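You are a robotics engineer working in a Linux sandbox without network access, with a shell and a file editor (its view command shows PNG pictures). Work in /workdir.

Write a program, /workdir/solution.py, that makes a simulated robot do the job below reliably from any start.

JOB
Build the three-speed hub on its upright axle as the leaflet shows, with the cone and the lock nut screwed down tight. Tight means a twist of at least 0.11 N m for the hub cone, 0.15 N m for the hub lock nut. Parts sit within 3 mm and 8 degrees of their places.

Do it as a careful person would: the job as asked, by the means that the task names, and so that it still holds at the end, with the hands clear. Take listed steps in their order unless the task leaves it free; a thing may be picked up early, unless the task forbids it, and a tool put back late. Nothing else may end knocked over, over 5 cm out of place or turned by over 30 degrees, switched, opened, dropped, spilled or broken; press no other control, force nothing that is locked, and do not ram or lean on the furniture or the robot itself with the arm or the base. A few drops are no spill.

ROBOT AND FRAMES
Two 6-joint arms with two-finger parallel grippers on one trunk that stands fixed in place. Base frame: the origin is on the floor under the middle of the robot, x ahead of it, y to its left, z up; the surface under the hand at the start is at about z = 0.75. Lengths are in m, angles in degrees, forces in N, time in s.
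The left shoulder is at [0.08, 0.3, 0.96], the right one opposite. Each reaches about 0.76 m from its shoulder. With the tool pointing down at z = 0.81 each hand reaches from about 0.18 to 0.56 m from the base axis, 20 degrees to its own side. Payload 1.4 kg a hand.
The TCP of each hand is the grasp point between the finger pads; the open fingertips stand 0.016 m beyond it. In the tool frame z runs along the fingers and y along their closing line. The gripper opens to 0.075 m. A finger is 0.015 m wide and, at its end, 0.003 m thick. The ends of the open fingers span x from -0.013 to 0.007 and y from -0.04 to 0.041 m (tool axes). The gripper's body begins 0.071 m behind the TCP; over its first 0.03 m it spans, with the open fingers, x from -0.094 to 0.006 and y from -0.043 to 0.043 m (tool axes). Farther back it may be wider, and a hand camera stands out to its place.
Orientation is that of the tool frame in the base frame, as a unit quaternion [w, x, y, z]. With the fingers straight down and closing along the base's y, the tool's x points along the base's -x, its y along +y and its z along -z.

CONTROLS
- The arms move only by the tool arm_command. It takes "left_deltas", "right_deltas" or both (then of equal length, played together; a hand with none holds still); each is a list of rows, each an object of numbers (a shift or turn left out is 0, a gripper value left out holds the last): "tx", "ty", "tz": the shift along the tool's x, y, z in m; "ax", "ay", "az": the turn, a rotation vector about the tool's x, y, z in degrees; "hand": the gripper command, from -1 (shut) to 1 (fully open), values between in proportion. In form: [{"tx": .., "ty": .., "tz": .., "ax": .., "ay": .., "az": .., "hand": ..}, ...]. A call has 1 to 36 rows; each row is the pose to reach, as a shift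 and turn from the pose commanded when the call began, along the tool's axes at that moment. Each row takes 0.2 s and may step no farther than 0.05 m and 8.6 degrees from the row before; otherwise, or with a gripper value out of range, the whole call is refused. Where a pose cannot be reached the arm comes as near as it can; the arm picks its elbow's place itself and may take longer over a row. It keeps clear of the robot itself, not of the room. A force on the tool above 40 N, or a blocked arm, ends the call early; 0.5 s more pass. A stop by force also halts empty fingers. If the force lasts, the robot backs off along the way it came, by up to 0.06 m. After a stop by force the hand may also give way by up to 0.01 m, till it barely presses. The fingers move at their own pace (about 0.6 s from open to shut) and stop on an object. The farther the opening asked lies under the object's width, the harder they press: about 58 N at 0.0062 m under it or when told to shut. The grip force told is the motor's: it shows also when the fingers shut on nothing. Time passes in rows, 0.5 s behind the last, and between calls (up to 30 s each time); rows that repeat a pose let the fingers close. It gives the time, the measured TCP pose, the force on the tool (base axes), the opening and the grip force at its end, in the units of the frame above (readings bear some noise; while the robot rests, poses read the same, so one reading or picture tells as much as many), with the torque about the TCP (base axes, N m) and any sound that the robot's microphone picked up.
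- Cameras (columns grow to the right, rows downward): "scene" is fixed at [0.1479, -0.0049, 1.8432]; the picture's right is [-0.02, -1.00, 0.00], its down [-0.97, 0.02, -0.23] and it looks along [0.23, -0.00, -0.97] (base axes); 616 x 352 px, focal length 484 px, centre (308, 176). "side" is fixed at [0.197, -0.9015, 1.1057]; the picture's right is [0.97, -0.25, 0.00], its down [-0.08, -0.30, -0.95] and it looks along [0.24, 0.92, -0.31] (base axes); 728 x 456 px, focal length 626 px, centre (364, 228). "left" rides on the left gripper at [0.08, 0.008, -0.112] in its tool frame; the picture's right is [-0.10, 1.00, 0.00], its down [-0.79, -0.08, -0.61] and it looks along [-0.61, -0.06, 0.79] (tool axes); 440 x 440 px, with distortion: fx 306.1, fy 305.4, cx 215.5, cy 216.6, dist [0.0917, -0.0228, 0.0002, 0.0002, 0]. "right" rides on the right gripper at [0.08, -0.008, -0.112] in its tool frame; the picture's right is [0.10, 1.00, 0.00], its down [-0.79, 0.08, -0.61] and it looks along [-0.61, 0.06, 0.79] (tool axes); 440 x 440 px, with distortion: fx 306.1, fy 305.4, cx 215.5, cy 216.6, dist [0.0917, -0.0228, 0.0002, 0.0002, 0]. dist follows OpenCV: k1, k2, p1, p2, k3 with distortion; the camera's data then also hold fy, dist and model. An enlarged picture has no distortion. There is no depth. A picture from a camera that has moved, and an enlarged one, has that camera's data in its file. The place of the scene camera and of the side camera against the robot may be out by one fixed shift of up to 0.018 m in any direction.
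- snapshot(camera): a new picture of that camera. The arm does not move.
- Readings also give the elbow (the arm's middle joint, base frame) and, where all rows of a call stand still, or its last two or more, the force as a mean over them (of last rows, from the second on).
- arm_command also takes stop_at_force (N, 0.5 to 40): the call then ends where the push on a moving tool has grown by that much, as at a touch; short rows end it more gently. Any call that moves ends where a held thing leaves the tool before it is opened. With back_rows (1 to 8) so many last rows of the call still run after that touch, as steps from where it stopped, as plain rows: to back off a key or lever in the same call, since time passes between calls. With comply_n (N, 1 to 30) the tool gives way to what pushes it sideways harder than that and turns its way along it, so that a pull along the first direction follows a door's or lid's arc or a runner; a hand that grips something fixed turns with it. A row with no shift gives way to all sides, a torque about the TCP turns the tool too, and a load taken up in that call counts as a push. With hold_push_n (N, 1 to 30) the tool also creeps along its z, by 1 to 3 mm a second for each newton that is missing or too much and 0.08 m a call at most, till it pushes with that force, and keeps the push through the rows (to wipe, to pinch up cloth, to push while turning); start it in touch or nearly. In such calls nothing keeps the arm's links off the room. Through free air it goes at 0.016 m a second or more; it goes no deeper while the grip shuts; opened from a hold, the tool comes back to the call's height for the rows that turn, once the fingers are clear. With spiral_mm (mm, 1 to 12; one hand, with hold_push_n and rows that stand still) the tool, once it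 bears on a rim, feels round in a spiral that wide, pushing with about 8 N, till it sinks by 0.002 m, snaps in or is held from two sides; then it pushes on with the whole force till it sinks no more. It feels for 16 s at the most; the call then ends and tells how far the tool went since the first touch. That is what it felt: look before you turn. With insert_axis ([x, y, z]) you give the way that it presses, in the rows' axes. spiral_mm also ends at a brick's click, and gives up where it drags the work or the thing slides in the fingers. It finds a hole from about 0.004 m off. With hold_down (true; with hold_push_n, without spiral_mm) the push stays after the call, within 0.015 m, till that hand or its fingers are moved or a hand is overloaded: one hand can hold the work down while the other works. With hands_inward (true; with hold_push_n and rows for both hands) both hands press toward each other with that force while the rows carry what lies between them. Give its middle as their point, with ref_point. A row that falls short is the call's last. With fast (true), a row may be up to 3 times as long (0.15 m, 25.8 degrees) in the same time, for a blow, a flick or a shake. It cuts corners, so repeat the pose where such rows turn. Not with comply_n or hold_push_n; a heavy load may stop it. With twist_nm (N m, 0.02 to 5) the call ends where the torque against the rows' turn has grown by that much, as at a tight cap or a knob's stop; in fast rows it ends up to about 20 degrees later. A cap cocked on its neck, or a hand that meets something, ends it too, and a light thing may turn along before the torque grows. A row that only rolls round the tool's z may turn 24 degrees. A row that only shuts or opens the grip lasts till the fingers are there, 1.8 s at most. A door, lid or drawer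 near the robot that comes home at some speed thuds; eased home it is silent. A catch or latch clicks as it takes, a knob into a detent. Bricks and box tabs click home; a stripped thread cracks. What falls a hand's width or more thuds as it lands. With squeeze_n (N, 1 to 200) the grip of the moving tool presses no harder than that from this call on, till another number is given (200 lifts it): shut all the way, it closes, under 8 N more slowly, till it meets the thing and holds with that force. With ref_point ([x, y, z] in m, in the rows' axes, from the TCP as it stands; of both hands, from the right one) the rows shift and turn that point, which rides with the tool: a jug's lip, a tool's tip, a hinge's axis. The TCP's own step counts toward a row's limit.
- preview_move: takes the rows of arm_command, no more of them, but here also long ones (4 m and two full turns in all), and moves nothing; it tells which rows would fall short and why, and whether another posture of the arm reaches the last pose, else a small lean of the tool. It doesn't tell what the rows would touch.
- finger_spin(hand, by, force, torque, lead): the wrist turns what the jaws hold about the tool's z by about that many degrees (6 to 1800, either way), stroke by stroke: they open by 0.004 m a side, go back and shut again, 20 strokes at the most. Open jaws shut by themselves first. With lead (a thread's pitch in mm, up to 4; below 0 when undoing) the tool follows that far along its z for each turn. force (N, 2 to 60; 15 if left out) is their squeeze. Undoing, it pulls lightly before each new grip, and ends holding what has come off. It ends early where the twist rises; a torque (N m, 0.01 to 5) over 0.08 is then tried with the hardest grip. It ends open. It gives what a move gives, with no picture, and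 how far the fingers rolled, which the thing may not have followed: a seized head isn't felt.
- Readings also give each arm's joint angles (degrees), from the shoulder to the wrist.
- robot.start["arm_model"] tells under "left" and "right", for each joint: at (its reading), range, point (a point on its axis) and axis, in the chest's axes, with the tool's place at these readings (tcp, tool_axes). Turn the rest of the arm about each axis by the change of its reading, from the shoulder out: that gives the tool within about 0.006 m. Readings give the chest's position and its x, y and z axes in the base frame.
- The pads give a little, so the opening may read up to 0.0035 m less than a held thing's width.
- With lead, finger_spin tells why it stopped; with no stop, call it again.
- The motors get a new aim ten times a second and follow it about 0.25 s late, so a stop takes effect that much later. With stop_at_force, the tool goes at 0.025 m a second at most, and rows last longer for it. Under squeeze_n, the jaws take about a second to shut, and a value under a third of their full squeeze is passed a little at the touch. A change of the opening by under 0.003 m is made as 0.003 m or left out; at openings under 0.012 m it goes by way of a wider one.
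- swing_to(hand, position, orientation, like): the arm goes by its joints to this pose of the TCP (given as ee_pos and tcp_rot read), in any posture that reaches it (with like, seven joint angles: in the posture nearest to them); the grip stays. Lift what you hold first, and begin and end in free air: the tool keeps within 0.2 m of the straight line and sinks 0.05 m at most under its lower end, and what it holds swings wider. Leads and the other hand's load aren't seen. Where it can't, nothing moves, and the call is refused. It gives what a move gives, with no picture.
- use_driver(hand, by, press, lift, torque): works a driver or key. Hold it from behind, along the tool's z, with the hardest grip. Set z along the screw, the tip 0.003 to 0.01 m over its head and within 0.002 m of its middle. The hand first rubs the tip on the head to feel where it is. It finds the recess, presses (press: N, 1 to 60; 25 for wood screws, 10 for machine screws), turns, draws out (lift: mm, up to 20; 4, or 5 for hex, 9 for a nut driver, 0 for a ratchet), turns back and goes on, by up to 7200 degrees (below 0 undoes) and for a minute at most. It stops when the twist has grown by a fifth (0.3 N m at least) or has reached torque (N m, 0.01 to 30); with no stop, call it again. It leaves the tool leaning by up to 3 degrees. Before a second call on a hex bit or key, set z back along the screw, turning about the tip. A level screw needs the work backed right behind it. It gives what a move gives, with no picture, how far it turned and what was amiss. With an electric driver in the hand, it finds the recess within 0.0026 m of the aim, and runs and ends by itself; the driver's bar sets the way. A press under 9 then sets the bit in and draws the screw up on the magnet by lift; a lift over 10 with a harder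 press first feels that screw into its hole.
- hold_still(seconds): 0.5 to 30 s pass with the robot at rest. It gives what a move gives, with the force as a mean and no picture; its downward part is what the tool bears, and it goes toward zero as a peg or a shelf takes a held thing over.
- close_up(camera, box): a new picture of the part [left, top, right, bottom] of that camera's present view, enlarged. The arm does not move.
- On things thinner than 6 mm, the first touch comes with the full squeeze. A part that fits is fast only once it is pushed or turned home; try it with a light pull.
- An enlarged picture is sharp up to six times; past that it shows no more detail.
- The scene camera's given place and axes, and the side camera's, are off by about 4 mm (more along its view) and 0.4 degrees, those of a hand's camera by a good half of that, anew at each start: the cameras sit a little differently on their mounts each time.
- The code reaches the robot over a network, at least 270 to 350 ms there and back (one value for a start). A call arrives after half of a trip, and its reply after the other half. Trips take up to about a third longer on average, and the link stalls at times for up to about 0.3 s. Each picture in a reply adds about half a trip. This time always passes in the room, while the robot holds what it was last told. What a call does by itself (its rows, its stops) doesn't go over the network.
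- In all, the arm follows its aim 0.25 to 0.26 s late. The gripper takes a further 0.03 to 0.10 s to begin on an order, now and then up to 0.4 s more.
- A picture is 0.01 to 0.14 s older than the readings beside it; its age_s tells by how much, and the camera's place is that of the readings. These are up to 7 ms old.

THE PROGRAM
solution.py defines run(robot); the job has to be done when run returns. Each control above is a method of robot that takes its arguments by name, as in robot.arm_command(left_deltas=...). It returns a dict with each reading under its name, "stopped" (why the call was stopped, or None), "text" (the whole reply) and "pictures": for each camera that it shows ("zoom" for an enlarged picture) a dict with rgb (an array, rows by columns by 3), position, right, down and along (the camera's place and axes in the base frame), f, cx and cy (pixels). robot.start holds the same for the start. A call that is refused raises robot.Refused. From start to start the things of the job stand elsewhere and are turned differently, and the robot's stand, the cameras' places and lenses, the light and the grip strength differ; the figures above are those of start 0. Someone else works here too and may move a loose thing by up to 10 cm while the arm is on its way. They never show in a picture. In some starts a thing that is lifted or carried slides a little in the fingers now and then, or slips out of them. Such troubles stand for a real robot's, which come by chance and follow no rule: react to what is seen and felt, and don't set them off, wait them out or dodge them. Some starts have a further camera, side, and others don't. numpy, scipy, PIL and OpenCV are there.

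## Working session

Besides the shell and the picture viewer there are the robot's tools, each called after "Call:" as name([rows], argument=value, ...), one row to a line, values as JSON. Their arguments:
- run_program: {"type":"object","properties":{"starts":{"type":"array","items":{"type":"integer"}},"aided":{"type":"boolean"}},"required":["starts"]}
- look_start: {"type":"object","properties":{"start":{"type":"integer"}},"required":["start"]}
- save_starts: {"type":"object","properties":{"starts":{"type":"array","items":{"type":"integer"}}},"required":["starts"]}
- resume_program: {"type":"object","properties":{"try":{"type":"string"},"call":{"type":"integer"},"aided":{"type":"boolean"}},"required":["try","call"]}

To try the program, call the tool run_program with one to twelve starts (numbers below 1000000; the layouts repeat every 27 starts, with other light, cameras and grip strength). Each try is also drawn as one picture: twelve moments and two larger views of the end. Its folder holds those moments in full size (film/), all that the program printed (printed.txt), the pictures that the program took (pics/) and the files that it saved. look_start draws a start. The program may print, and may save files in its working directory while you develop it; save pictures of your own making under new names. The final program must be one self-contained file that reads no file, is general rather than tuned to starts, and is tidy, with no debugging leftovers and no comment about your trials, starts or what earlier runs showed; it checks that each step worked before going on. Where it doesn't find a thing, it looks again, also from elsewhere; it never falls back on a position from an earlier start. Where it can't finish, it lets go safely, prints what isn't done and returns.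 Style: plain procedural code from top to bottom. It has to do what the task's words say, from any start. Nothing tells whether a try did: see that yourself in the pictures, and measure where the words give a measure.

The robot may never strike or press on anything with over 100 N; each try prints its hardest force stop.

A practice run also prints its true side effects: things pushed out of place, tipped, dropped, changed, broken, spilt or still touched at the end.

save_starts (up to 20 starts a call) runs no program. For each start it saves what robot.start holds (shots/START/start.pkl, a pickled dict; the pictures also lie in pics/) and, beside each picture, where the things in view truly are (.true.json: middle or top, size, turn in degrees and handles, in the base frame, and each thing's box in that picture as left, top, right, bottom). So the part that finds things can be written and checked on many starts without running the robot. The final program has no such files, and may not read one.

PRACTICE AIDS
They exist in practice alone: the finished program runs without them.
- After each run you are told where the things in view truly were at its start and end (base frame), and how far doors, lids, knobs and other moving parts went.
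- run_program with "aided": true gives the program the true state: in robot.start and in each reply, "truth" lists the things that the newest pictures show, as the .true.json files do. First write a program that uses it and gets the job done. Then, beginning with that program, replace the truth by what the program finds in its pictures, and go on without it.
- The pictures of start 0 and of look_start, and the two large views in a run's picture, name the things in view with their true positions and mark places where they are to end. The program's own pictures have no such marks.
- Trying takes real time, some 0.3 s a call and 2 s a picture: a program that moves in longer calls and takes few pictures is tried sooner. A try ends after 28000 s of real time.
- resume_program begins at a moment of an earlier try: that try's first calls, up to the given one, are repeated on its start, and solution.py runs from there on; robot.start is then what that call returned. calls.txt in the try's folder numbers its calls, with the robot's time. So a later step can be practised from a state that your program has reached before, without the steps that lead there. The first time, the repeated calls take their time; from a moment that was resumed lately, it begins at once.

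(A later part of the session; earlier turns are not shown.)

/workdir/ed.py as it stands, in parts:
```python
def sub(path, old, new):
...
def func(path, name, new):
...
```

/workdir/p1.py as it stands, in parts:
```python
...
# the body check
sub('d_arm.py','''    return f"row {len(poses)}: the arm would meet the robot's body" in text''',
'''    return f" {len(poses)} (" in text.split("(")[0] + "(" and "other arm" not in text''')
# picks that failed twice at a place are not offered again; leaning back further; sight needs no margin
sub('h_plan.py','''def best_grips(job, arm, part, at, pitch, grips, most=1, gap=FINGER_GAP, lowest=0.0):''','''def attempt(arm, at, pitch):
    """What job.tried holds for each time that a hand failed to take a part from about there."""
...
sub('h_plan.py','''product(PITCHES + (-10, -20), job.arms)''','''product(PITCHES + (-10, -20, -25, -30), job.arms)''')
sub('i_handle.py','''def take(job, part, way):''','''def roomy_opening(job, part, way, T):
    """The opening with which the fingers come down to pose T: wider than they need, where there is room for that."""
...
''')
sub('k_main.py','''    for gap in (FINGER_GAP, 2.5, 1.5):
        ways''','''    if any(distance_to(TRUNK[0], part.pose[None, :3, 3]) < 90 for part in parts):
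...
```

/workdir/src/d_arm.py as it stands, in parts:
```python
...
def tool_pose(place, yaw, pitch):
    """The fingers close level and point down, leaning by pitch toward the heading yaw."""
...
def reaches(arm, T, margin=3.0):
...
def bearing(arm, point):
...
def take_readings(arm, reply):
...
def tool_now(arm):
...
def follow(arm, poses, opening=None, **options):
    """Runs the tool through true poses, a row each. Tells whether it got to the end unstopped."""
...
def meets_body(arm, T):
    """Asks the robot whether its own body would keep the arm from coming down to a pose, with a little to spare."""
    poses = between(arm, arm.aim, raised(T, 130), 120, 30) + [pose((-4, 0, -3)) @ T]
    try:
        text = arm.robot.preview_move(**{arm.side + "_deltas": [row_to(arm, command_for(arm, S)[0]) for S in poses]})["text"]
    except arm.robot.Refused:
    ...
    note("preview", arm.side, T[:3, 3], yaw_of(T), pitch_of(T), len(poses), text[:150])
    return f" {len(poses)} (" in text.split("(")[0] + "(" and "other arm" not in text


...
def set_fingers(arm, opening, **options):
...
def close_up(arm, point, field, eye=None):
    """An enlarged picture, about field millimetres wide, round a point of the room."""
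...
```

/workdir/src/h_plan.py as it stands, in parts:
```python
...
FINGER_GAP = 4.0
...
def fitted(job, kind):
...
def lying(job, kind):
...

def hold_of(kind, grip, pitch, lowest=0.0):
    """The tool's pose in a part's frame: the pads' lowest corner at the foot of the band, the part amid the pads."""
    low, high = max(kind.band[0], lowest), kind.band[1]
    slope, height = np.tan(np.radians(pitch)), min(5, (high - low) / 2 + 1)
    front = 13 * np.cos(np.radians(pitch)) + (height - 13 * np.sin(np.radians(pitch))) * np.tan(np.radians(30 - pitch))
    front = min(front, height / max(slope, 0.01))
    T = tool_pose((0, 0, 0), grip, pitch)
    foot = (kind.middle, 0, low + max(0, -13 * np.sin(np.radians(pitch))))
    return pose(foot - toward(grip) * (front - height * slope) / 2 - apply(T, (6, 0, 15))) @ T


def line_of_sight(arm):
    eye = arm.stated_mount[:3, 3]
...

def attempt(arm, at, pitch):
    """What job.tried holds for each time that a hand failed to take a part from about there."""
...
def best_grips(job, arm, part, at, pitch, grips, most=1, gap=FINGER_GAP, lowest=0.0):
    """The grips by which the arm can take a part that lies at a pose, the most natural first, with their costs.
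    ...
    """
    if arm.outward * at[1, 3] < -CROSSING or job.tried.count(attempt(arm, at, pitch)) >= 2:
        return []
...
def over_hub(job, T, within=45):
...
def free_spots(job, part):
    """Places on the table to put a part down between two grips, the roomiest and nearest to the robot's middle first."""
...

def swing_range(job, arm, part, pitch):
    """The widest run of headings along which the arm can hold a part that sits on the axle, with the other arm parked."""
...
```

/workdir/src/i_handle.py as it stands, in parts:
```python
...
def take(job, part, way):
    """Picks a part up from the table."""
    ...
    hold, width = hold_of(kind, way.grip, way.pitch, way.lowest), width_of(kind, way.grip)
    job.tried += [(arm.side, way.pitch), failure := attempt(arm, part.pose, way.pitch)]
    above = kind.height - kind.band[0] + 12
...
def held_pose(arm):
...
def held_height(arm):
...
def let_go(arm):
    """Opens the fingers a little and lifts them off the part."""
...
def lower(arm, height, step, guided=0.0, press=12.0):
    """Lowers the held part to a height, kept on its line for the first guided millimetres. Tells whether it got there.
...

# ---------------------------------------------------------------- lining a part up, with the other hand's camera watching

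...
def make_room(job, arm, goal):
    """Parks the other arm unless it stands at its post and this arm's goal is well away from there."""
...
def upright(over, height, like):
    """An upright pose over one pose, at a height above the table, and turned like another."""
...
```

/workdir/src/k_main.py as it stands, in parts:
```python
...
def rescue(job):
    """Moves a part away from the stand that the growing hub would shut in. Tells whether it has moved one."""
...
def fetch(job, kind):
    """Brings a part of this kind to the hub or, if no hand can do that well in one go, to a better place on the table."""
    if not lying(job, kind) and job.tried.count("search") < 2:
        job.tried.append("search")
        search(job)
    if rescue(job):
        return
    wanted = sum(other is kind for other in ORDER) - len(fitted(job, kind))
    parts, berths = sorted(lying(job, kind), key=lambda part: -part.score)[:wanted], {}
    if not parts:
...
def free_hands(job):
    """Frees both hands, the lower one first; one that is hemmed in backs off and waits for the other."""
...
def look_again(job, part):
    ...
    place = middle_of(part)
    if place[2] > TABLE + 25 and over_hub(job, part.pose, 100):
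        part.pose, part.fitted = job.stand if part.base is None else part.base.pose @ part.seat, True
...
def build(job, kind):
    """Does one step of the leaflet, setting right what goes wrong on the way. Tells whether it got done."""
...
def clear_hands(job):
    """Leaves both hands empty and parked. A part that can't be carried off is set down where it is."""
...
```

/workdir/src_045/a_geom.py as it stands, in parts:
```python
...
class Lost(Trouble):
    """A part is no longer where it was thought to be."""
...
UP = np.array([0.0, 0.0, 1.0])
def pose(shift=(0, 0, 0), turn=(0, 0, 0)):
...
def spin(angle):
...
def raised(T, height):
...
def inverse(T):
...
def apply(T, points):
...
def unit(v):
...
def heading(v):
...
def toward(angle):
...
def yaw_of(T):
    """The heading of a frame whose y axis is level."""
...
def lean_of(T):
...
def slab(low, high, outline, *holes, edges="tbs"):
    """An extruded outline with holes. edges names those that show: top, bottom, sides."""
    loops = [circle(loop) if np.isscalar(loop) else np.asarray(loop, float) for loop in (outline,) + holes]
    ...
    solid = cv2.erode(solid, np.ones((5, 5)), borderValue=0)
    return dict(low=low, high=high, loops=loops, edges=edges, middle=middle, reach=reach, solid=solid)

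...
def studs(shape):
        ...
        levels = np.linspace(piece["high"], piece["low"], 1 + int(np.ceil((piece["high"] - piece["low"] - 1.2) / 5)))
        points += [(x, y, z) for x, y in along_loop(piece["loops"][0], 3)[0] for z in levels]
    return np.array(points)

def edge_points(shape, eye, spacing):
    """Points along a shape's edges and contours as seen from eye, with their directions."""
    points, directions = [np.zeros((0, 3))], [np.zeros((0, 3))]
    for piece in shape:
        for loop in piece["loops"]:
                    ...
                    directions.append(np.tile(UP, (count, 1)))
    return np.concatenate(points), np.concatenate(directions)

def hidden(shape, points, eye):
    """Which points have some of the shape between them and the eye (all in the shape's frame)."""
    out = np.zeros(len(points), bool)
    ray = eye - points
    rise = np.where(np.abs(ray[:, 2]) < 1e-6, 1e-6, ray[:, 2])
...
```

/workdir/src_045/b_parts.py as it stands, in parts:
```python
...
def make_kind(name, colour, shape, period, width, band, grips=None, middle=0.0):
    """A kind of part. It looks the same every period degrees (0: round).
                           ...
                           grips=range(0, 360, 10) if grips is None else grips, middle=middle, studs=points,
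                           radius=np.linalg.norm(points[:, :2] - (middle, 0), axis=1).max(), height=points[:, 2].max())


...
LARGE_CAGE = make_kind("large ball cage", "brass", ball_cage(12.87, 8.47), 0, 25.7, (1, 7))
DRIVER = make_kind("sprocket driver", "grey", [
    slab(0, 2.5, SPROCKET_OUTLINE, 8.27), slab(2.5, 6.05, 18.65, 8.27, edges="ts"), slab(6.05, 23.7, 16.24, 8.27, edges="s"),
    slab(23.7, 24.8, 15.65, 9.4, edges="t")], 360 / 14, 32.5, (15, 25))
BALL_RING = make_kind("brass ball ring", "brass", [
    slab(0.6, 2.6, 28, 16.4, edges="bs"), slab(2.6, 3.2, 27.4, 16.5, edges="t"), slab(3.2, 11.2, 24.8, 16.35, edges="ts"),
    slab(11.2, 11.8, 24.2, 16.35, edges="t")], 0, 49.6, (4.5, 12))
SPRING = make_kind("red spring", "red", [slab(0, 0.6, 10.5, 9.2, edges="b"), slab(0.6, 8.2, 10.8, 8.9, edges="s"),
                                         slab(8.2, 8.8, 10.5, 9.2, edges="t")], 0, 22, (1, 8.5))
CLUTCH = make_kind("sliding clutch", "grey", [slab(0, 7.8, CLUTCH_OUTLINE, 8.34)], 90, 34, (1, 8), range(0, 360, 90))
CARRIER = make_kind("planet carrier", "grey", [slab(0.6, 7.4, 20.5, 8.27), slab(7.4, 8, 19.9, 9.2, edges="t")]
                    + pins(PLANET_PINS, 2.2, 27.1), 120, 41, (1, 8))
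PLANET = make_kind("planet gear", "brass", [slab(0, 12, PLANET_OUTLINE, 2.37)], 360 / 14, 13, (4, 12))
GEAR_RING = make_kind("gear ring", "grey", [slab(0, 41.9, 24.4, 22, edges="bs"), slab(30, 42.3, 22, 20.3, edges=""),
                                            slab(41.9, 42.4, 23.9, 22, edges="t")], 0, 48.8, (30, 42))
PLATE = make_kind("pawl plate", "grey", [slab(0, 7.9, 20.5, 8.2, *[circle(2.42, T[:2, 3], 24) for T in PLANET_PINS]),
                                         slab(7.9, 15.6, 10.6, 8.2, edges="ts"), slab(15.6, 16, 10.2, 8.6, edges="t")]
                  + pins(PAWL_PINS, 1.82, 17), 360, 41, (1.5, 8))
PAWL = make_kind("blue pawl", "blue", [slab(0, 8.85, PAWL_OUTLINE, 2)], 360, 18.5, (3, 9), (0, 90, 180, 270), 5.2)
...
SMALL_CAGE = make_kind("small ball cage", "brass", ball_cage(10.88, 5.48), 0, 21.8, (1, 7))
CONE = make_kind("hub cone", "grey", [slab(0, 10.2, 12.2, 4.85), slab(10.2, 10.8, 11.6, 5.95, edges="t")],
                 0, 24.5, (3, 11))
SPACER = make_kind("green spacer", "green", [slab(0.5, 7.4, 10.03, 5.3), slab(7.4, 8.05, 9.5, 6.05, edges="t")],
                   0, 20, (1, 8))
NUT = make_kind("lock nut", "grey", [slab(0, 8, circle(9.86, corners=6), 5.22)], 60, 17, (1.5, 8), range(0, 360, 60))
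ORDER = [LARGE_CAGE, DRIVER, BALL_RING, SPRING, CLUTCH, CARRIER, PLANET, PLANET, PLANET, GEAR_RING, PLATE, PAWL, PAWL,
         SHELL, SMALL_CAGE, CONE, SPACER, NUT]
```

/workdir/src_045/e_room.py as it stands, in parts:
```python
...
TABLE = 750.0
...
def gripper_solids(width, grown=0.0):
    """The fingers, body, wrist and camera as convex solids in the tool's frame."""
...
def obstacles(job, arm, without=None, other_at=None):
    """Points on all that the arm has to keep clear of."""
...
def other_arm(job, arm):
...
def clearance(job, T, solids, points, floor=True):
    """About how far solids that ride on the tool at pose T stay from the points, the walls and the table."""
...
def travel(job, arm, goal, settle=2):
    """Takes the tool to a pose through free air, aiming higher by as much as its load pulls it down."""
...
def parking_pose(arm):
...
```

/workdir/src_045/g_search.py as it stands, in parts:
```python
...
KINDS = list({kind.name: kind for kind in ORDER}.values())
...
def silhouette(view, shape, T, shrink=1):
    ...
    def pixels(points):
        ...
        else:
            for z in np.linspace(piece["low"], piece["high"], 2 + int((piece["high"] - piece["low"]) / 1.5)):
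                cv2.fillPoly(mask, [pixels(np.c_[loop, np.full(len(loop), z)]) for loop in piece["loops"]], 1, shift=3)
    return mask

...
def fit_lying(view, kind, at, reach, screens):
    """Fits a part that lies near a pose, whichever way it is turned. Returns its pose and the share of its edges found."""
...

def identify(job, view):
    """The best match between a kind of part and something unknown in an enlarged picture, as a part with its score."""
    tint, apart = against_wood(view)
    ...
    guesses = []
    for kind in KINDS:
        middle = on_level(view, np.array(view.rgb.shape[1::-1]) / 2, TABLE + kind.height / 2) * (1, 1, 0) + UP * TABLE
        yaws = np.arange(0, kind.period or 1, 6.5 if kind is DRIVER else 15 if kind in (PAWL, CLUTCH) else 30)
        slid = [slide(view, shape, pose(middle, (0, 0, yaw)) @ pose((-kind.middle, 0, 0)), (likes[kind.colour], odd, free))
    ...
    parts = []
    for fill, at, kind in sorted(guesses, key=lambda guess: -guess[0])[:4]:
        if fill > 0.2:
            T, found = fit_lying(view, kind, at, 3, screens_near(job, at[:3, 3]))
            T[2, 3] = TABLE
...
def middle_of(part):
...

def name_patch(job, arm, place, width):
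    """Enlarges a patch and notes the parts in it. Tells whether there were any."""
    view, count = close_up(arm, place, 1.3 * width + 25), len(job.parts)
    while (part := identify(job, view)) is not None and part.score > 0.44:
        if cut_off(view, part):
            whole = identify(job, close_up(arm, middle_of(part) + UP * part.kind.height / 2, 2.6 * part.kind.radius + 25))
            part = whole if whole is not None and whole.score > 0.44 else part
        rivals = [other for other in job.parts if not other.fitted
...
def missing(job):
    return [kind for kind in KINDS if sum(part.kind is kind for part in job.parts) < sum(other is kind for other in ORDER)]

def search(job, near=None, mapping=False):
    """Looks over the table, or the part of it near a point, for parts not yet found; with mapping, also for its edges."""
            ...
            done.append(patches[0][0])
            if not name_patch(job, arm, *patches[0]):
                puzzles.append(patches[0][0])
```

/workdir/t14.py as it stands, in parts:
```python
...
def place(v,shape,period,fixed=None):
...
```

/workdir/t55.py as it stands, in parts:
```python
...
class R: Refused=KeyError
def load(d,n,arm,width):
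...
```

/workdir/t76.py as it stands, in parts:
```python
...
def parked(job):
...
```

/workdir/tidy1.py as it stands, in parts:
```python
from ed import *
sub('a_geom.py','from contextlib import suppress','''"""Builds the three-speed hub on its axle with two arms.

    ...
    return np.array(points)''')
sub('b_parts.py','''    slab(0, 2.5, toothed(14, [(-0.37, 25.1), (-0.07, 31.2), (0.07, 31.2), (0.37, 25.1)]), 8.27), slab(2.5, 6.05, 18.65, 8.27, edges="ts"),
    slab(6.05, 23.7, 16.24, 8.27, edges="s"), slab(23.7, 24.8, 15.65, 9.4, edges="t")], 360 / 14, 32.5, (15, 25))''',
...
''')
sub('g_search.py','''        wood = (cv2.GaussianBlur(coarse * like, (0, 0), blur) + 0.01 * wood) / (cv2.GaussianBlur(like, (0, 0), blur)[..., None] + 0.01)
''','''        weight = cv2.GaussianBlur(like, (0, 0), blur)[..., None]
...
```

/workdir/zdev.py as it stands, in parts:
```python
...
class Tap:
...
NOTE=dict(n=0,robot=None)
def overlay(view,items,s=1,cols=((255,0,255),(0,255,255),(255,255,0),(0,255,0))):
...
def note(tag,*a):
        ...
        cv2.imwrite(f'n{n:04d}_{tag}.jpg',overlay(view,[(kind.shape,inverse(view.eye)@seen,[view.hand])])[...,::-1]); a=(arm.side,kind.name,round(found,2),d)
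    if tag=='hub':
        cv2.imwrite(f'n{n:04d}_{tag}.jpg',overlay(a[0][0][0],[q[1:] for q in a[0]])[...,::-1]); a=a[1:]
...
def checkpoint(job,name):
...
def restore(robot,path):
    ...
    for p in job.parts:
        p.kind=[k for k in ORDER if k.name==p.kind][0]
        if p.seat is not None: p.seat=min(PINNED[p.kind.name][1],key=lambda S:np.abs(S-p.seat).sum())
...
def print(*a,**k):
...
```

```bash
cd /workdir; cat > p2.py <<'E'
from ed import *
sub('d_arm.py','''    return f" {len(poses)} (" in text.split("(")[0] + "(" and "other arm" not in text''',
'''    return text.split(" (")[0].endswith(f" {len(poses)}") and "other arm" not in text''')
sub('h_plan.py','def attempt(arm, at, pitch):','def failed_pick(arm, at, pitch):')
sub('h_plan.py','job.tried.count(attempt(','job.tried.count(failed_pick(')
sub('i_handle.py','failure := attempt(','failure := failed_pick(')
# frames
sub('a_geom.py','''    """An extruded outline with holes. edges names those that show: top, bottom, sides."""''',
'''    """An extruded outline with holes. edges names those that show: top, bottom, sides. All of a shape's slabs share a frame."""''')
sub('a_geom.py','middle=middle, reach=reach, solid=solid)','middle=middle, reach=reach, solid=solid, frame=np.eye(4))')
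sub('a_geom.py','''for z in levels]
    return np.array(points)''','''for z in levels]
    return apply(shape[0]["frame"], points)''')
sub('a_geom.py','''    points, directions = [np.zeros((0, 3))], [np.zeros((0, 3))]
''','''    points, directions, frame = [np.zeros((0, 3))], [np.zeros((0, 3))], shape[0]["frame"]
    eye = apply(inverse(frame), eye)
''')
sub('a_geom.py','''    return np.concatenate(points), np.concatenate(directions)''','''    return apply(frame, np.concatenate(points)), np.concatenate(directions) @ frame[:3, :3].T''')
sub('a_geom.py','''    out = np.zeros(len(points), bool)
''','''    out, back = np.zeros(len(points), bool), inverse(shape[0]["frame"])
    points, eye = apply(back, points), apply(back, eye)
''')
sub('g_search.py','''            for z in np.linspace(piece["low"], piece["high"], 2 + int((piece["high"] - piece["low"]) / 1.5)):
                cv2.fillPoly(mask, [pixels(np.c_[loop, np.full(len(loop), z)]) for loop in piece["loops"]], 1, shift=3)
''','''            spacing = 1.5 if abs(piece["frame"][2, 2]) > 0.9 else 0.4
            for z in np.linspace(piece["low"], piece["high"], 2 + int((piece["high"] - piece["low"]) / spacing)):
                loops = [apply(piece["frame"], np.c_[loop, np.full(len(loop), z)]) for loop in piece["loops"]]
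                cv2.fillPoly(mask, [pixels(loop) for loop in loops], 1, shift=3)
''')
sub('b_parts.py','''radius=np.linalg.norm(points[:, :2] - (middle, 0), axis=1).max(), height=points[:, 2].max())
''','''radius=np.linalg.norm(points[:, :2] - (middle, 0), axis=1).max(), height=points[:, 2].max(),
                           proper=None)


def tipped_kind(kind, tilt, side=0.0):
    """A kind as it may lie after a fall: tilted toward x, over its side at that heading. It is taken across its widest place."""
    frame = pose(turn=(0, tilt, 0)) @ spin(-side)
    points = apply(frame, kind.studs)
    low, high = points.min(0), points.max(0)
    widest = points[(points[:, 1] < low[1] + 0.5) | (points[:, 1] > high[1] - 0.5)]
    x, y, z = (widest.min(0) + widest.max(0)) / 2
    shape = [{**piece, "frame": pose((-x, -y, -low[2])) @ frame} for piece in kind.shape]
    period = kind.period if tilt == 180 else 180 if kind in REVERSIBLE and kind is not PAWL else 360
    tipped = make_kind("tipped " + kind.name, kind.colour, shape, period, high[1] - low[1],
                       (max(0.4, z - low[2] - 4), z - low[2] + 4), None if tilt > 170 else (0, 180))
    tipped.proper = kind
    return tipped
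''')
open('src/b_parts.py','a').write('''REVERSIBLE = [LARGE_CAGE, SPRING, CLUTCH, PLANET, PAWL, SMALL_CAGE, SPACER, NUT]
TIPPED = [tipped_kind(*rest) for rest in (
    (LARGE_CAGE, 90), (DRIVER, 180), (DRIVER, 124, 180 / 14), (BALL_RING, 180), (SPRING, 90), (CLUTCH, 90, 45), (CARRIER, 180),
    (CARRIER, 120, 30), (PLANET, 90, 180 / 14), (GEAR_RING, 90), (PLATE, 174.5, 90), (PLATE, 174.5, 270), (PAWL, 90, 80),
    (SMALL_CAGE, 90), (CONE, 90), (SPACER, 90), (NUT, 90, 30))]
''')
sub('g_search.py','''def identify(job, view):
    """The best match between a kind of part and something unknown in an enlarged picture, as a part with its score."""''','''def identify(job, view, kinds):
    """The best match between one of the kinds and something unknown in an enlarged picture, as a part with its score."""''')
sub('g_search.py','''    for kind in KINDS:
        middle''','''    for kind in kinds:
        middle''')
sub('g_search.py','''6.5 if kind is DRIVER else 15 if kind in (PAWL, CLUTCH) else 30)''','''6.5 if kind is DRIVER else 15 if kind.proper or kind in (PAWL, CLUTCH) else 30)''')
sub('g_search.py','''key=lambda guess: -guess[0])[:4]:''','''key=lambda guess: -guess[0])[:4 + len(kinds) - len(KINDS)]:''')
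sub('g_search.py','def name_patch(job, arm, place, width):','def name_patch(job, arm, kinds, place, width):')
sub('g_search.py','identify(job, view))','identify(job, view, kinds))')
sub('g_search.py','''            whole = identify(job, close_up(arm, middle_of(part) + UP * part.kind.height / 2, 2.6 * part.kind.radius + 25))
''','''            centred = close_up(arm, middle_of(part) + UP * part.kind.height / 2, 2.6 * part.kind.radius + 25)
            whole = identify(job, centred, kinds)
''')
sub('g_search.py','''    return [kind for kind in KINDS if sum(part.kind is kind for part in job.parts) < sum(other is kind for other in ORDER)]''',
'''    found = [part.kind.proper or part.kind for part in job.parts]
    return [kind for kind in KINDS if found.count(kind) < ORDER.count(kind)]''')
sub('g_search.py','''            if not name_patch(job, arm, *patches[0]):''','''            tipped = [kind for kind in TIPPED if not mapping and kind.proper in missing(job)]
            if not name_patch(job, arm, KINDS + tipped, *patches[0]):''')
func('h_plan.py','hold_of','''
def hold_of(kind, grip, pitch, lowest=0.0):
    """The tool's pose in a part's frame: the pads' lowest corner at the foot of the band, the part amid the pads."""
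    low, high = max(kind.band[0], lowest), kind.band[1]
    slope, rise = np.tan(np.radians(pitch)), 13 * np.sin(np.radians(pitch))
    level = min(5, (high - low) / 2 + 1) + min(0, rise)
    front = level / slope if level < rise else 13 * np.cos(np.radians(pitch)) + (level - rise) * np.tan(np.radians(30 - pitch))
    back = level / slope if level < 0 else -level * slope
    T = tool_pose((0, 0, 0), grip, pitch)
    foot = (kind.middle, 0, low - min(0, rise))
    return pose(foot - toward(grip) * (front + back) / 2 - apply(T, (6, 0, 15))) @ T
''')
sub('h_plan.py','''def swing_range(''','''def lean_after(kind, hold, pitch):
    """How far from upright a tipped part will be that is taken by a hold and brought to another pitch of the hand."""
    lean = lean_of(tool_pose((0, 0, 0), 0, pitch) @ inverse(hold) @ kind.shape[0]["frame"])
    return min(lean, 180 - lean) if kind.proper in REVERSIBLE else lean


def choose_turnover(job, part):
    """How to take a tipped part, and the pose of the tool on a free spot of the table that stands it up best."""
    kind, options = part.kind, []
    for gap, arm, pitch in product((FINGER_GAP, 2), job.arms, (-35, -30, -20, -10, 0, 30, 40, 50)):
        for cost, grip in best_grips(job, arm, part, part.pose, pitch, kind.grips, 2, gap):
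            hold = hold_of(kind, grip, pitch)
            for end in (50, 40, -20, -30):
                lean = lean_after(kind, hold, end)
                if lean < lean_after(kind, hold, pitch) - 55:
                    options.append(SimpleNamespace(cost=cost + max(lean, 15) / 8 - gap + job.tried.count((arm.side, pitch)),
                                                   arm=arm, pitch=pitch, grip=grip, gap=gap, lowest=0.0, end=end))
    spots, solids = free_spots(job, part), gripper_solids(kind.width + 2 * FINGER_GAP)
    for way in sorted(options, key=lambda way: way.cost):
        arm, points = way.arm, obstacles(job, way.arm, part, parking_pose(other_arm(job, way.arm)))
        for spot, turn in product(spots, (0, 30, -30, 60, -60)):
            way.at = tool_pose((*spot, TABLE + 15), bearing(arm, spot) + turn, way.end)
            poses = [pose(ahead * toward(yaw_of(way.at)) + up * UP) @ way.at for ahead in (-25, 25) for up in (0, 60)]
            if all(reaches(arm, T) and clearance(job, T, solids, points, floor=False) > 8 for T in poses):
                return way
    raise Lost(part, "lies where no hand can stand it up")


def swing_range(''')
sub('i_handle.py','''# ---------------------------------------------------------------- lining a part up''','''def roll_over(arm, angle):
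    """Leads the loosely held part round its lowest point, which bears on the table, so that it tilts by angle toward upright."""
    kind, held = arm.held.kind, held_pose(arm)
    points = apply(held, kind.studs)
    pivot = points[points[:, 2] < points[:, 2].min() + 0.5].mean(0)
    axis, centre = unit(np.cross((held @ kind.shape[0]["frame"])[:3, 2], UP)), apply(held, (0, 0, kind.band[1] - 4))
    shifts = [apply(pose(pivot, axis * turn), centre - pivot) - centre for turn in np.linspace(0, angle, 12)]
    set_fingers(arm, 0, squeeze_n=10)
    follow(arm, [pose(shift) @ arm.aim for shift in shifts + shifts[-1:]])


def stand_up(job, part):
    """Turns a tipped part over by pitching the hand, rolls it the rest of the way on the table, and looks how it lies then."""
    way = choose_turnover(job, part)
    arm, lean = way.arm, lean_after(part.kind, hold_of(part.kind, way.grip, way.pitch), way.end)
    note("TURNOVER", part.kind.name, arm.side, way.pitch, way.grip, way.gap, way.end, lean, way.at[:2, 3], yaw_of(way.at))
    take(job, part, way)
    make_room(job, arm, way.at)
    travel(job, arm, raised(way.at, 2 * part.kind.radius + 10))
    lower(arm, held_height(arm) - apply(held_pose(arm), part.kind.studs)[:, 2].min() + TABLE - 6, 5, press=8)
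    if lean > 30:
        roll_over(arm, lean - 25)
    let_go(arm)
    job.parts = [other for other in job.parts if other is not part]
    search(job, way.at[:3, 3])


# ---------------------------------------------------------------- lining a part up''')
sub('k_main.py','''    if not lying(job, kind) and job.tried.count("search") < 2:
        job.tried.append("search")
        search(job)
    if rescue(job):
        return
    wanted = sum(other is kind for other in ORDER) - len(fitted(job, kind))
''','''    if kind in missing(job) and not lying(job, kind) and job.tried.count("search") < 2:
        job.tried.append("search")
        search(job)
    if tipped := [part for part in job.parts if part.kind.proper]:
        return stand_up(job, tipped[0])
    if rescue(job):
        return
    wanted = ORDER.count(kind) - len(fitted(job, kind))
''')
sub('k_main.py','''    if place[2] > TABLE + 25 and over_hub(job, part.pose, 100):''','''    if place[2] > TABLE + 25 and over_hub(job, part.pose, 100) and not part.kind.proper:''')
E
python3 p2.py; sed -i 's/p.kind=\[k for k in ORDER if k.name==p.kind\]\[0\]/p.kind=[k for k in ORDER+TIPPED if k.name==p.kind][0]/' zdev.py; ./mk.sh zdev.py x8.py; cat > t84.py <<'E'
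exec(open('t76.py').read().split("if __name__")[0])
for k in TIPPED: print(k.name,k.period,round(k.width,1),np.round(k.band,1),round(k.radius,1),round(k.height,1))
def note(tag,*a):
    if tag=='identify':
        view,parts=a; IM.append(overlay(view,[(p.kind.shape,inverse(view.eye)@p.pose,[]) for p in parts[:1]])); print('   ',['%s %.2f |'%(p.kind.name,p.score) for p in parts[:3]])
IM=[]
for d,cp,kind,ns in (('runs/045_start420',10,PLATE,[(923,0),(929,1),(953,0)]),('runs/045_start417',12,PAWL,[(1075,0),(1078,0),(1092,0)])):
    job=restore(R(),d+'/cp_%d.pkl'%cp); job.tried=[]; parked(job)
    job.parts=[p for p in job.parts if p.fitted or p.kind is not kind]
    for n,a in ns:
        t=time.time(); part=identify(job,load(d,n,job.arms[a],0),KINDS+[k for k in TIPPED if k.proper is kind]); print(round(time.time()-t,1),part.pose[:2,3],heading(part.pose[:,0]))
    job.parts.append(part); t=time.time()
    try: w=choose_turnover(job,part); print(w.arm.side,w.pitch,w.grip,w.gap,w.end,w.cost,lean_after(part.kind,hold_of(part.kind,w.grip,w.pitch),w.end),w.at[:3,3],time.time()-t)
    except Trouble as e: print(e)
cv2.imwrite('m.png',cv2.resize(np.hstack(IM),None,fx=.7,fy=.7,interpolation=cv2.INTER_AREA)[...,::-1])
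E
python3 t84.py
```

```text
tipped large ball cage 180 25.7 [ 8.8 16.8] 13.2 25.5
tipped sprocket driver 25.714285714285715 60.8 [19.6 27.6] 31.4 24.8
tipped sprocket driver 360 62.2 [22.7 30.7] 31.1 52.2
tipped brass ball ring 0 56.0 [ 6.2 14.2] 28.0 11.2
tipped red spring 180 21.6 [ 6.7 14.7] 11.6 21.4
tipped sliding clutch 180 28.9 [19.6 27.6] 15.0 28.0
tipped planet carrier 120 41.0 [19.1 27.1] 20.5 26.5
tipped planet carrier 360 40.9 [15.4 23.4] 27.8 38.9
tipped planet gear 180 13.9 [ 2.8 10.8] 9.2 13.6
tipped gear ring 360 48.7 [19.6 27.6] 32.3 48.7
tipped pawl plate 360 40.8 [ 9.1 17.1] 20.8 19.0
tipped pawl plate 360 40.8 [ 9.1 17.1] 20.8 19.0
tipped blue pawl 360 17.8 [0.4 7.1] 9.9 7.8
tipped small ball cage 180 21.8 [ 6.8 14.8] 11.3 21.5
tipped hub cone 360 24.3 [ 7.3 15.3] 13.2 24.3
tipped green spacer 180 19.8 [ 5.9 13.9] 10.6 19.8
tipped lock nut 180 18.9 [ 5.2 13.2] 10.3 17.1
    ['tipped pawl plate 0.75 |', 'tipped pawl plate 0.64 |', 'planet carrier 0.21 |']
2.0 [536.16  -5.38] 96.99910806028589
    ['tipped pawl plate 0.24 |', 'tipped pawl plate 0.23 |', 'planet carrier 0.21 |']
1.9 [540.74  -6.96] 104.82230606666771
    ['tipped pawl plate 0.76 |', 'tipped pawl plate 0.65 |', 'planet carrier 0.21 |']
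2.0 [535.37  -5.9 ] 97.06188572422032
right 50 310 4.0 -30 9.321276754402017 103.50447019573627 [ 380.   -106.26  765.  ] 1.7954723834991455
    ['tipped blue pawl 0.73 |', 'blue pawl 0.34 |', 'lock nut 0.08 |']
0.9 [ 486.65 -375.79] 134.59806881675405
    ['tipped blue pawl 0.77 |', 'blue pawl 0.32 |', 'hub cone 0.08 |']
1.1 [ 487.85 -375.51] 134.27514289285511
    ['tipped blue pawl 0.78 |', 'blue pawl 0.31 |', 'lock nut 0.06 |']
0.9 [ 487.41 -376.48] 134.59053856974117
right 50 180 4.0 -30 -1.2430514276500362 10.000000000000012 [320.   -72.23 765.  ] 0.23069477081298828
```

```bash
cd /workdir; python3 - <<'E'
from ed import *
sub('i_handle.py','raised(way.at, 2 * part.kind.radius + 10)','raised(way.at, part.kind.radius + 15)')
E
cat > x14.py <<'E'
CASES={420:('045_start420',10,11,'pawl plate',(536,0)),417:('045_start417',12,13,'blue pawl',(480,-370)),153:('040_start153',0,0,'lock nut',None)}
CASE=CASES[420]
def run(robot):
    cv2.setNumThreads(1)
    robot=Tap(robot); NOTE['robot']=robot; t0=time.time(); now=robot.start
    try:
        job=restore(robot,'/workdir/runs/%s/cp_%d.pkl'%CASE[:2])
        for a in job.arms:
            take_readings(a,now); a.command=a.read; a.aim=tool_now(a); a.adrift=True; a.opening=a.width if a.width>3 else 0; a.held=None
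        job.parts=[p for p in job.parts if p.fitted or p.kind.name!=CASE[3]]
        job.tried=[]; free_hands(job)
        search(job,np.array([*CASE[4],750.]))
        for n,k in list(enumerate(ORDER))[CASE[1]:CASE[2]]:
            if not build(job,k): print('FAILED',n,k.name); break
            checkpoint(job,str(n+1))
        clear_hands(job)
    except Exception: print(traceback.format_exc()[-1200:])
    print('calls',robot.n,'wall',round(time.time()-t0),'in calls',round(robot.wall),'cpu',round(time.process_time()))
E
./mk.sh zdev.py x14.py; sed -n 903,912p runs/045_start420/calls.txt
```

```text
903 1353.2 s swing_to
904 1359.0 s arm_command
905 1360.1 s swing_to
906 1363.7 s arm_command
907 1364.8 s swing_to
908 1367.5 s arm_command
909 1368.6 s swing_to
910 1371.5 s arm_command
911 1373.2 s arm_command
912 1373.7 s close_up
```

Call:
resume_program(try="045_start420", call=910)

```text
start 420: the program ran to its end; ended at 1661 s after 154 calls; force stops 0; side effects: none; picture: runs/046_start420/film.png
truly, at the start (base frame, m): large hub ball cage middle [0.401, 0.252, 0.753], turned 78.0 degrees; sprocket driver middle [0.525, 0.262, 0.762], turned -45.0 degrees; brass ball ring middle [0.482, 0.412, 0.756], turned -78.0 degrees; red clutch spring middle [0.557, -0.055, 0.754], turned -97.0 degrees; sliding clutch middle [0.441, 0.189, 0.754], turned 161.0 degrees; planet carrier middle [0.26, 0.028, 0.764], turned -176.0 degrees; toothed gear ring middle [0.435, -0.161, 0.771], turned -44.0 degrees; pawl plate middle [0.417, -0.236, 0.759], turned -72.0 degrees; hub shell middle [0.262, -0.071, 0.792], turned 85.0 degrees; small hub ball cage middle [0.494, 0.141, 0.753], turned 75.0 degrees; green axle spacer middle [0.314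, 0.073, 0.754], turned 107.0 degrees; planet gear middle [0.348, -0.089, 0.756], turned 98.0 degrees; planet gear middle [0.389, 0.136, 0.756], turned -5.0 degrees; blue pawl middle [0.497, -0.236, 0.755], turned -5.0 degrees; blue pawl middle [0.568, 0.046, 0.755], turned 31.0 degrees; hub cone middle [0.659, -0.344, 0.755], turned 129.0 degrees
truly, at the end (base frame, m): large hub ball cage middle [0.445, 0.045, 0.782], turned 71.0 degrees; sprocket driver middle [0.445, 0.045, 0.793], turned -53.0 degrees; brass ball ring middle [0.445, 0.045, 0.795], turned -105.0 degrees; sliding clutch middle [0.445, 0.045, 0.819], turned -163.0 degrees; planet carrier middle [0.445, 0.045, 0.836], turned 107.0 degrees; toothed gear ring middle [0.446, 0.045, 0.822], turned -41.0 degrees; pawl plate middle [0.351, -0.078, 0.759], turned -67.0 degrees; hub shell middle [0.262, -0.071, 0.792], turned 85.0 degrees; small hub ball cage middle [0.494, 0.141, 0.753], turned 75.0 degrees; green axle spacer middle [0.314, 0.073, 0.754], turned 107.0 degrees; planet gear middle [0.431, 0.041, 0.837], turned 45.0 degrees; planet gear middle [0.448, 0.059, 0.837], turned -161.0 degrees; blue pawl middle [0.497, -0.236, 0.755], turned -5.0 degrees; blue pawl middle [0.568, 0.046, 0.755], turned 31.0 degrees; hub cone middle [0.659, -0.344, 0.755], turned 129.0 degrees; hub lock nut middle [0.612, -0.26, 0.754], turned -39.0 degrees
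```

```bash
cd /workdir; grep -v " steer \| scan \|preview" runs/046_start420/log.txt | cut -c1-220 | head -50
```

```text
891 1372 adrift right True [0. 0. 0. 0. 0. 0.]
897 1380 identify tipped pawl plate 0.26 | tipped pawl plate 0.25 |
900 1389 adrift left True [0. -0.21 -0.05 0.01 0.35 0.]
904 1392 identify planet carrier 0.22 | pawl plate 0.22 |
915 1412 identify tipped pawl plate 0.25 | tipped pawl plate 0.25 |
924 1428 identify hub cone 0.14 | tipped pawl plate 0.12 |
935 1448 identify tipped pawl plate 0.75 | tipped pawl plate 0.65 |
935 1448 FOUND tipped pawl plate [536.5 -7.42] 96.81 0.75
935 1448 identify 
935 1448 TURNOVER tipped pawl plate right 50 310 4.0 -30 103.5 [380. -106.26] -28.82
938 1460 look right tipped pawl plate 0.86 [1.32 0.83 -0.43 0.15 -0.06 0.2]
944 1467 look right tipped pawl plate 0.8 [0.37 -0.09 0.26 0.12 -0.08 0.08]
945 1470 width 40.1 49.7
948 1473 hand right tipped pawl plate 0.79 [0.37 0.32 -0.03 -0.02 -0.02 0.43]
948 1473 adrift right False [-3.9 -2.62 -10.83 -0.83 1.26 0.11]
958 1490 lower 12.43 [-1.4 -0.7 42.2 1.3] [-1.3 -0.9 38.3 0.8] [-1.6 -0.5 32.8 0.9] [-0.9 -0.1 28.9 1.3] [-1. -1. 23.1 0.4] [-0.6 -0.6 20.7 1.3] [-1.9 1.2 20. 5.1] [-0.9 0.1 19.7 6.1]
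967 1505 identify tipped pawl plate 0.29 | tipped pawl plate 0.28 |
970 1511 identify tipped pawl plate 0.32 | tipped pawl plate 0.32 |
981 1531 identify tipped pawl plate 0.14 | tipped pawl plate 0.13 |
982 1531 identify tipped pawl plate 0.33 | tipped pawl plate 0.29 |
993 1554 identify tipped pawl plate 0.15 | tipped pawl plate 0.14 |
1002 1570 identify tipped pawl plate 0.32 | tipped pawl plate 0.31 |
1037 1641 identify hub cone 0.13 | tipped pawl plate 0.09 |
Trouble: no pawl plate is to be seen.
Trouble: no pawl plate is to be seen.
Trouble: no pawl plate is to be seen.
Trouble: no pawl plate is to be seen.
Trouble: no pawl plate is to be seen.
Trouble: no pawl plate is to be seen.
Trouble: no pawl plate is to be seen.
Trouble: no pawl plate is to be seen.
Trouble: no pawl plate is to be seen.
Trouble: no pawl plate is to be seen.
Trouble: no pawl plate is to be seen.
Trouble: no pawl plate is to be seen.
Trouble: no pawl plate is to be seen.
FAILED 10 pawl plate
calls 1045 wall 182 in calls 137 cpu 46
```

```bash
cd /workdir/runs/046_start420; python3 ../../mont.py ../../m.png 4 0.8 n0897_identify*.jpg n0915_identify*.jpg n0935_identify*.jpg n0948_hand.jpg n0967_identify*.jpg n0970_identify*.jpg n0982_identify*.jpg
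```

```text
(no output)
```

View /workdir/m.png

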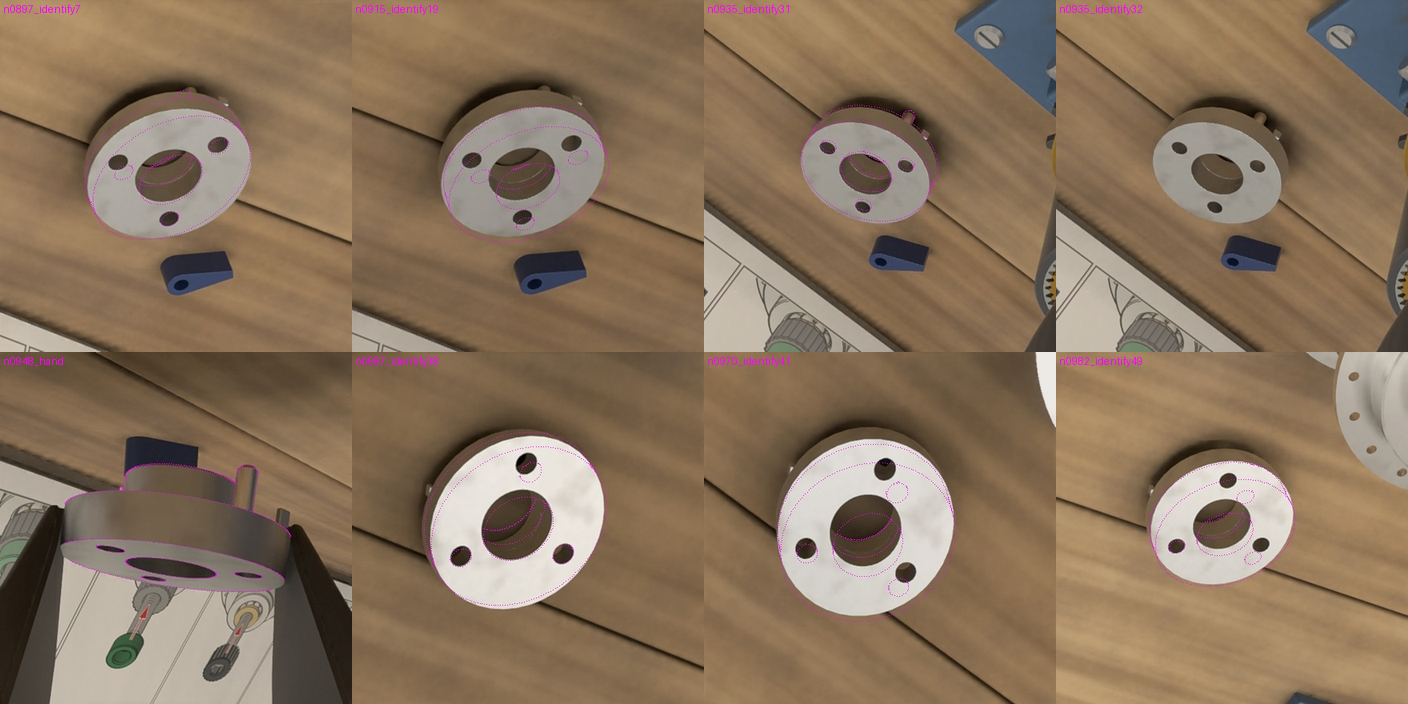

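```bash
cd /workdir; python3 - <<'E'
from ed import *
sub('g_search.py','T, found = fit_lying(view, kind, at, 3, screens_near','T, found = fit_lying(view, kind, at, 8 if kind.proper else 3, screens_near')
sub('i_handle.py','''    set_fingers(arm, 0, squeeze_n=10)
    follow(arm, [pose(shift) @ arm.aim for shift in shifts + shifts[-1:]])
''','''    set_fingers(arm, 0, squeeze_n=10)
    note("peek", arm)
    start = arm.aim
    for k in range(0, 12, 4):
        follow(arm, [pose(shift) @ start for shift in shifts[k:k + 4]])
        note("peek", arm)
''')
s=open('zdev.py').read()
s=s.replace("    if tag=='hub':","""    if tag=='peek':
        arm=a[0]; v=close_up(arm,tool_now(arm)[:3,3],90); cv2.imwrite(f'n{n:04d}_peek.jpg',v.rgb[...,::-1]); a=(tool_now(arm)[:3,3].round(1),arm.aim[:3,3].round(1),arm.width,arm.reply[arm.side+'_grasp_force'],arm.reply[arm.side+'_force'])
    if tag=='hub':""",1)
open('zdev.py','w').write(s)
E
./mk.sh zdev.py x14.py; cat > t85.py <<'E'
exec(open('t76.py').read().split("if __name__")[0])
def note(tag,*a):
    if tag=='identify':
        view,parts=a; print('   ',['%s %.2f |'%(p.kind.name,p.score) for p in parts[:3]])
job=restore(R(),'runs/045_start420/cp_10.pkl'); job.tried=[]; parked(job)
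job.parts=[p for p in job.parts if p.fitted or p.kind is not PLATE]
d='runs/046_start420'; L=open(d+'/log.txt').read().split('\n'); side=None
C=[int(l.split()[0]) for l in open(d+'/calls.txt') if 'close_up' in l or 'snapshot' in l]; print(C[:5],len(C),sorted(os.listdir(d+'/pics'))[:8],len(os.listdir(d+'/pics')))
E
python3 t85.py
```

```text
[7, 8, 9, 11, 12] 366 ['1002_left.json', '1002_left.png', '1006_right.json', '1006_right.png', '1007_zoom.json', '1007_zoom.png', '1011_left.json', '1011_left.png'] 98
```

Call:
resume_program(try="045_start420", call=910)

```text
start 420: the program ran to its end; ended at 2305 s after 576 calls; force stops 0; side effects: none; picture: runs/047_start420/film.png
truly, at the start (base frame, m): large hub ball cage middle [0.401, 0.252, 0.753], turned 78.0 degrees; sprocket driver middle [0.525, 0.262, 0.762], turned -45.0 degrees; brass ball ring middle [0.482, 0.412, 0.756], turned -78.0 degrees; red clutch spring middle [0.557, -0.055, 0.754], turned -97.0 degrees; sliding clutch middle [0.441, 0.189, 0.754], turned 161.0 degrees; planet carrier middle [0.26, 0.028, 0.764], turned -176.0 degrees; toothed gear ring middle [0.435, -0.161, 0.771], turned -44.0 degrees; pawl plate middle [0.417, -0.236, 0.759], turned -72.0 degrees; hub shell middle [0.262, -0.071, 0.792], turned 85.0 degrees; small hub ball cage middle [0.494, 0.141, 0.753], turned 75.0 degrees; green axle spacer middle [0.314, 0.073, 0.754], turned 107.0 degrees; planet gear middle [0.348, -0.089, 0.756], turned 98.0 degrees; planet gear middle [0.389, 0.136, 0.756], turned -5.0 degrees; blue pawl middle [0.497, -0.236, 0.755], turned -5.0 degrees; blue pawl middle [0.568, 0.046, 0.755], turned 31.0 degrees; hub cone middle [0.659, -0.344, 0.755], turned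 129.0 degrees
truly, at the end (base frame, m): sprocket driver middle [0.445, 0.045, 0.793], turned -53.0 degrees; brass ball ring middle [0.445, 0.045, 0.795], turned -105.0 degrees; planet carrier middle [0.445, 0.045, 0.836], turned 107.0 degrees; toothed gear ring middle [0.446, 0.045, 0.822], turned -41.0 degrees; pawl plate middle [0.455, -0.11, 0.77], turned 46.0 degrees; hub shell middle [0.262, -0.071, 0.792], turned 85.0 degrees; small hub ball cage middle [0.494, 0.141, 0.753], turned 75.0 degrees; green axle spacer middle [0.314, 0.073, 0.754], turned 107.0 degrees; blue pawl middle [0.497, -0.236, 0.755], turned -5.0 degrees; blue pawl middle [0.568, 0.046, 0.755], turned 31.0 degrees; hub cone middle [0.659, -0.344, 0.755], turned 129.0 degrees; hub lock nut middle [0.612, -0.26, 0.754], turned -39.0 degrees
```

```bash
cd /workdir; grep -E "TURNOVER|peek|Trouble|FOUND| lower " runs/047_start420/log.txt | cut -c1-130 | head -24;  grep -E "TURNOVER|Trouble" runs/047_start420/log.txt | cut -c1-110 | uniq | tail -12; cd runs/047_start420; python3 ../../mont.py ../../m.png 4 0.7 $(ls *peek.jpg | head -8)
```

```text
904 1392 FOUND tipped pawl plate [535.22 -4.97] 96.79 0.74
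904 1392 TURNOVER tipped pawl plate right 50 310 4.0 -30 103.5 [380. -106.26] -28.82
935 1444 lower 12.61 [0.5 -0.3 46.3 -0.8] [-0.1 -0.7 40.3 0.1] [-0.4 -0.9 35.5 1.3] [0.1 -1. 31.2 0.4] [0.6 -1.3 26.6 0.] [0.6 -1.
936 1446 peek [381.3 -107. 781.3] [380. -106.3 772.3] 40.5 12.4 [1.0, 0.3, 2.8]
938 1448 peek [381.9 -107.8 781.2] [386.5 -110.2 771.1] 40.5 12.3 [-4.0, -0.4, 2.6]
940 1450 peek [386.6 -110.7 779.8] [393.8 -114.6 765.5] 40.5 12.8 [-9.0, -1.9, 5.8]
942 1453 peek [388.3 -111.3 778.8] [397.9 -117.1 756.5] 40.5 12.0 [-4.6, 0.3, 7.5]
950 1463 FOUND tipped pawl plate [353.2 -96.99] -130.49 0.78
956 1463 TURNOVER tipped pawl plate right -35 110 4.0 50 96.86 [380. -106.26] 61.18
977 1505 lower 13.49 [0.8 1.9 46.6 4.8] [1.9 0.6 41.1 0.] [2. 0.7 36.9 3.4] [0.9 0.6 31.6 2.1] [1. 1.2 25.9 0.8] [1. 1.3 21.1 1.9]
978 1506 peek [385. -103.6 772.9] [380. -106.3 766.4] 41.0 12.5 [-1.8, -0.7, 2.3]
980 1509 peek [384. -107.3 772.2] [376.3 -112. 765.1] 41.0 12.5 [2.1, 2.3, 0.1]
982 1511 peek [382.3 -110. 771.8] [372.1 -118.4 759.9] 40.8 11.7 [2.9, 2.6, 1.7]
984 1513 peek [383.2 -109.8 769.7] [369.6 -122.3 751.9] 40.6 11.4 [-0.9, 1.6, 5.5]
992 1523 FOUND tipped pawl plate [395.66 -75.75] -54.63 0.77
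992 1523 TURNOVER tipped pawl plate left 50 10 4.0 -30 105.41 [380. 173.74] 38.48
1016 1572 lower 12.03 [0.7 -0.4 43.8 1.2] [1.5 -0.6 38.8 -0.2] [1. -1. 33.9 0.2] [1.2 -0.6 29.7 0.5] [1.6 -1.4 24. -0.2] [1.3 -1.4
1017 1574 peek [380.6 175. 779.8] [380. 173.7 768.9] 40.5 13.0 [-2.0, 0.6, 4.3]
1019 1576 peek [381.8 177.2 779.7] [386. 178.8 768.2] 40.5 12.9 [-8.4, -0.3, 3.7]
1021 1578 peek [383.4 178.8 778.9] [393. 184.5 762.9] 40.5 13.0 [-4.7, -1.5, 4.9]
1023 1580 peek [386.2 180.5 777.7] [397. 187.8 753.8] 40.5 12.7 [-4.0, -1.3, 6.2]
1031 1591 FOUND tipped pawl plate [356.04 163.36] 43.41 0.61
1041 1591 TURNOVER tipped pawl plate left -35 340 4.0 50 89.83 [440. -126.26] -48.27
Trouble: the tipped pawl plate lies otherwise than thought.
904 1392 TURNOVER tipped pawl plate right 50 310 4.0 -30 103.5 [380. -106.26] -28.82
956 1463 TURNOVER tipped pawl plate right -35 110 4.0 50 96.86 [380. -106.26] 61.18
992 1523 TURNOVER tipped pawl plate left 50 10 4.0 -30 105.41 [380. 173.74] 38.48
1041 1591 TURNOVER tipped pawl plate left -35 340 4.0 50 89.83 [440. -126.26] -48.27
Trouble: the tipped pawl plate lies otherwise than thought.
1057 1614 TURNOVER tipped pawl plate left -30 350 4.0 50 94.58 [440. -126.26] -48.27
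1100 1684 TURNOVER tipped pawl plate right 50 80 4.0 -30 100.91 [380. -106.26] -28.82
1140 1743 TURNOVER tipped pawl plate right -30 310 4.0 50 96.44 [380. -106.26] 61.18
1177 1800 TURNOVER tipped pawl plate left 50 180 4.0 -30 94.5 [380. 173.74] 38.48
1231 1873 TURNOVER tipped pawl plate left 40 200 4.0 -30 104.82 [380. 173.74] 38.48
1269 1929 TURNOVER tipped pawl plate left -35 310 4.0 50 91.45 [440. -126.26] -48.27
Trouble: no pawl plate is to be seen.
```

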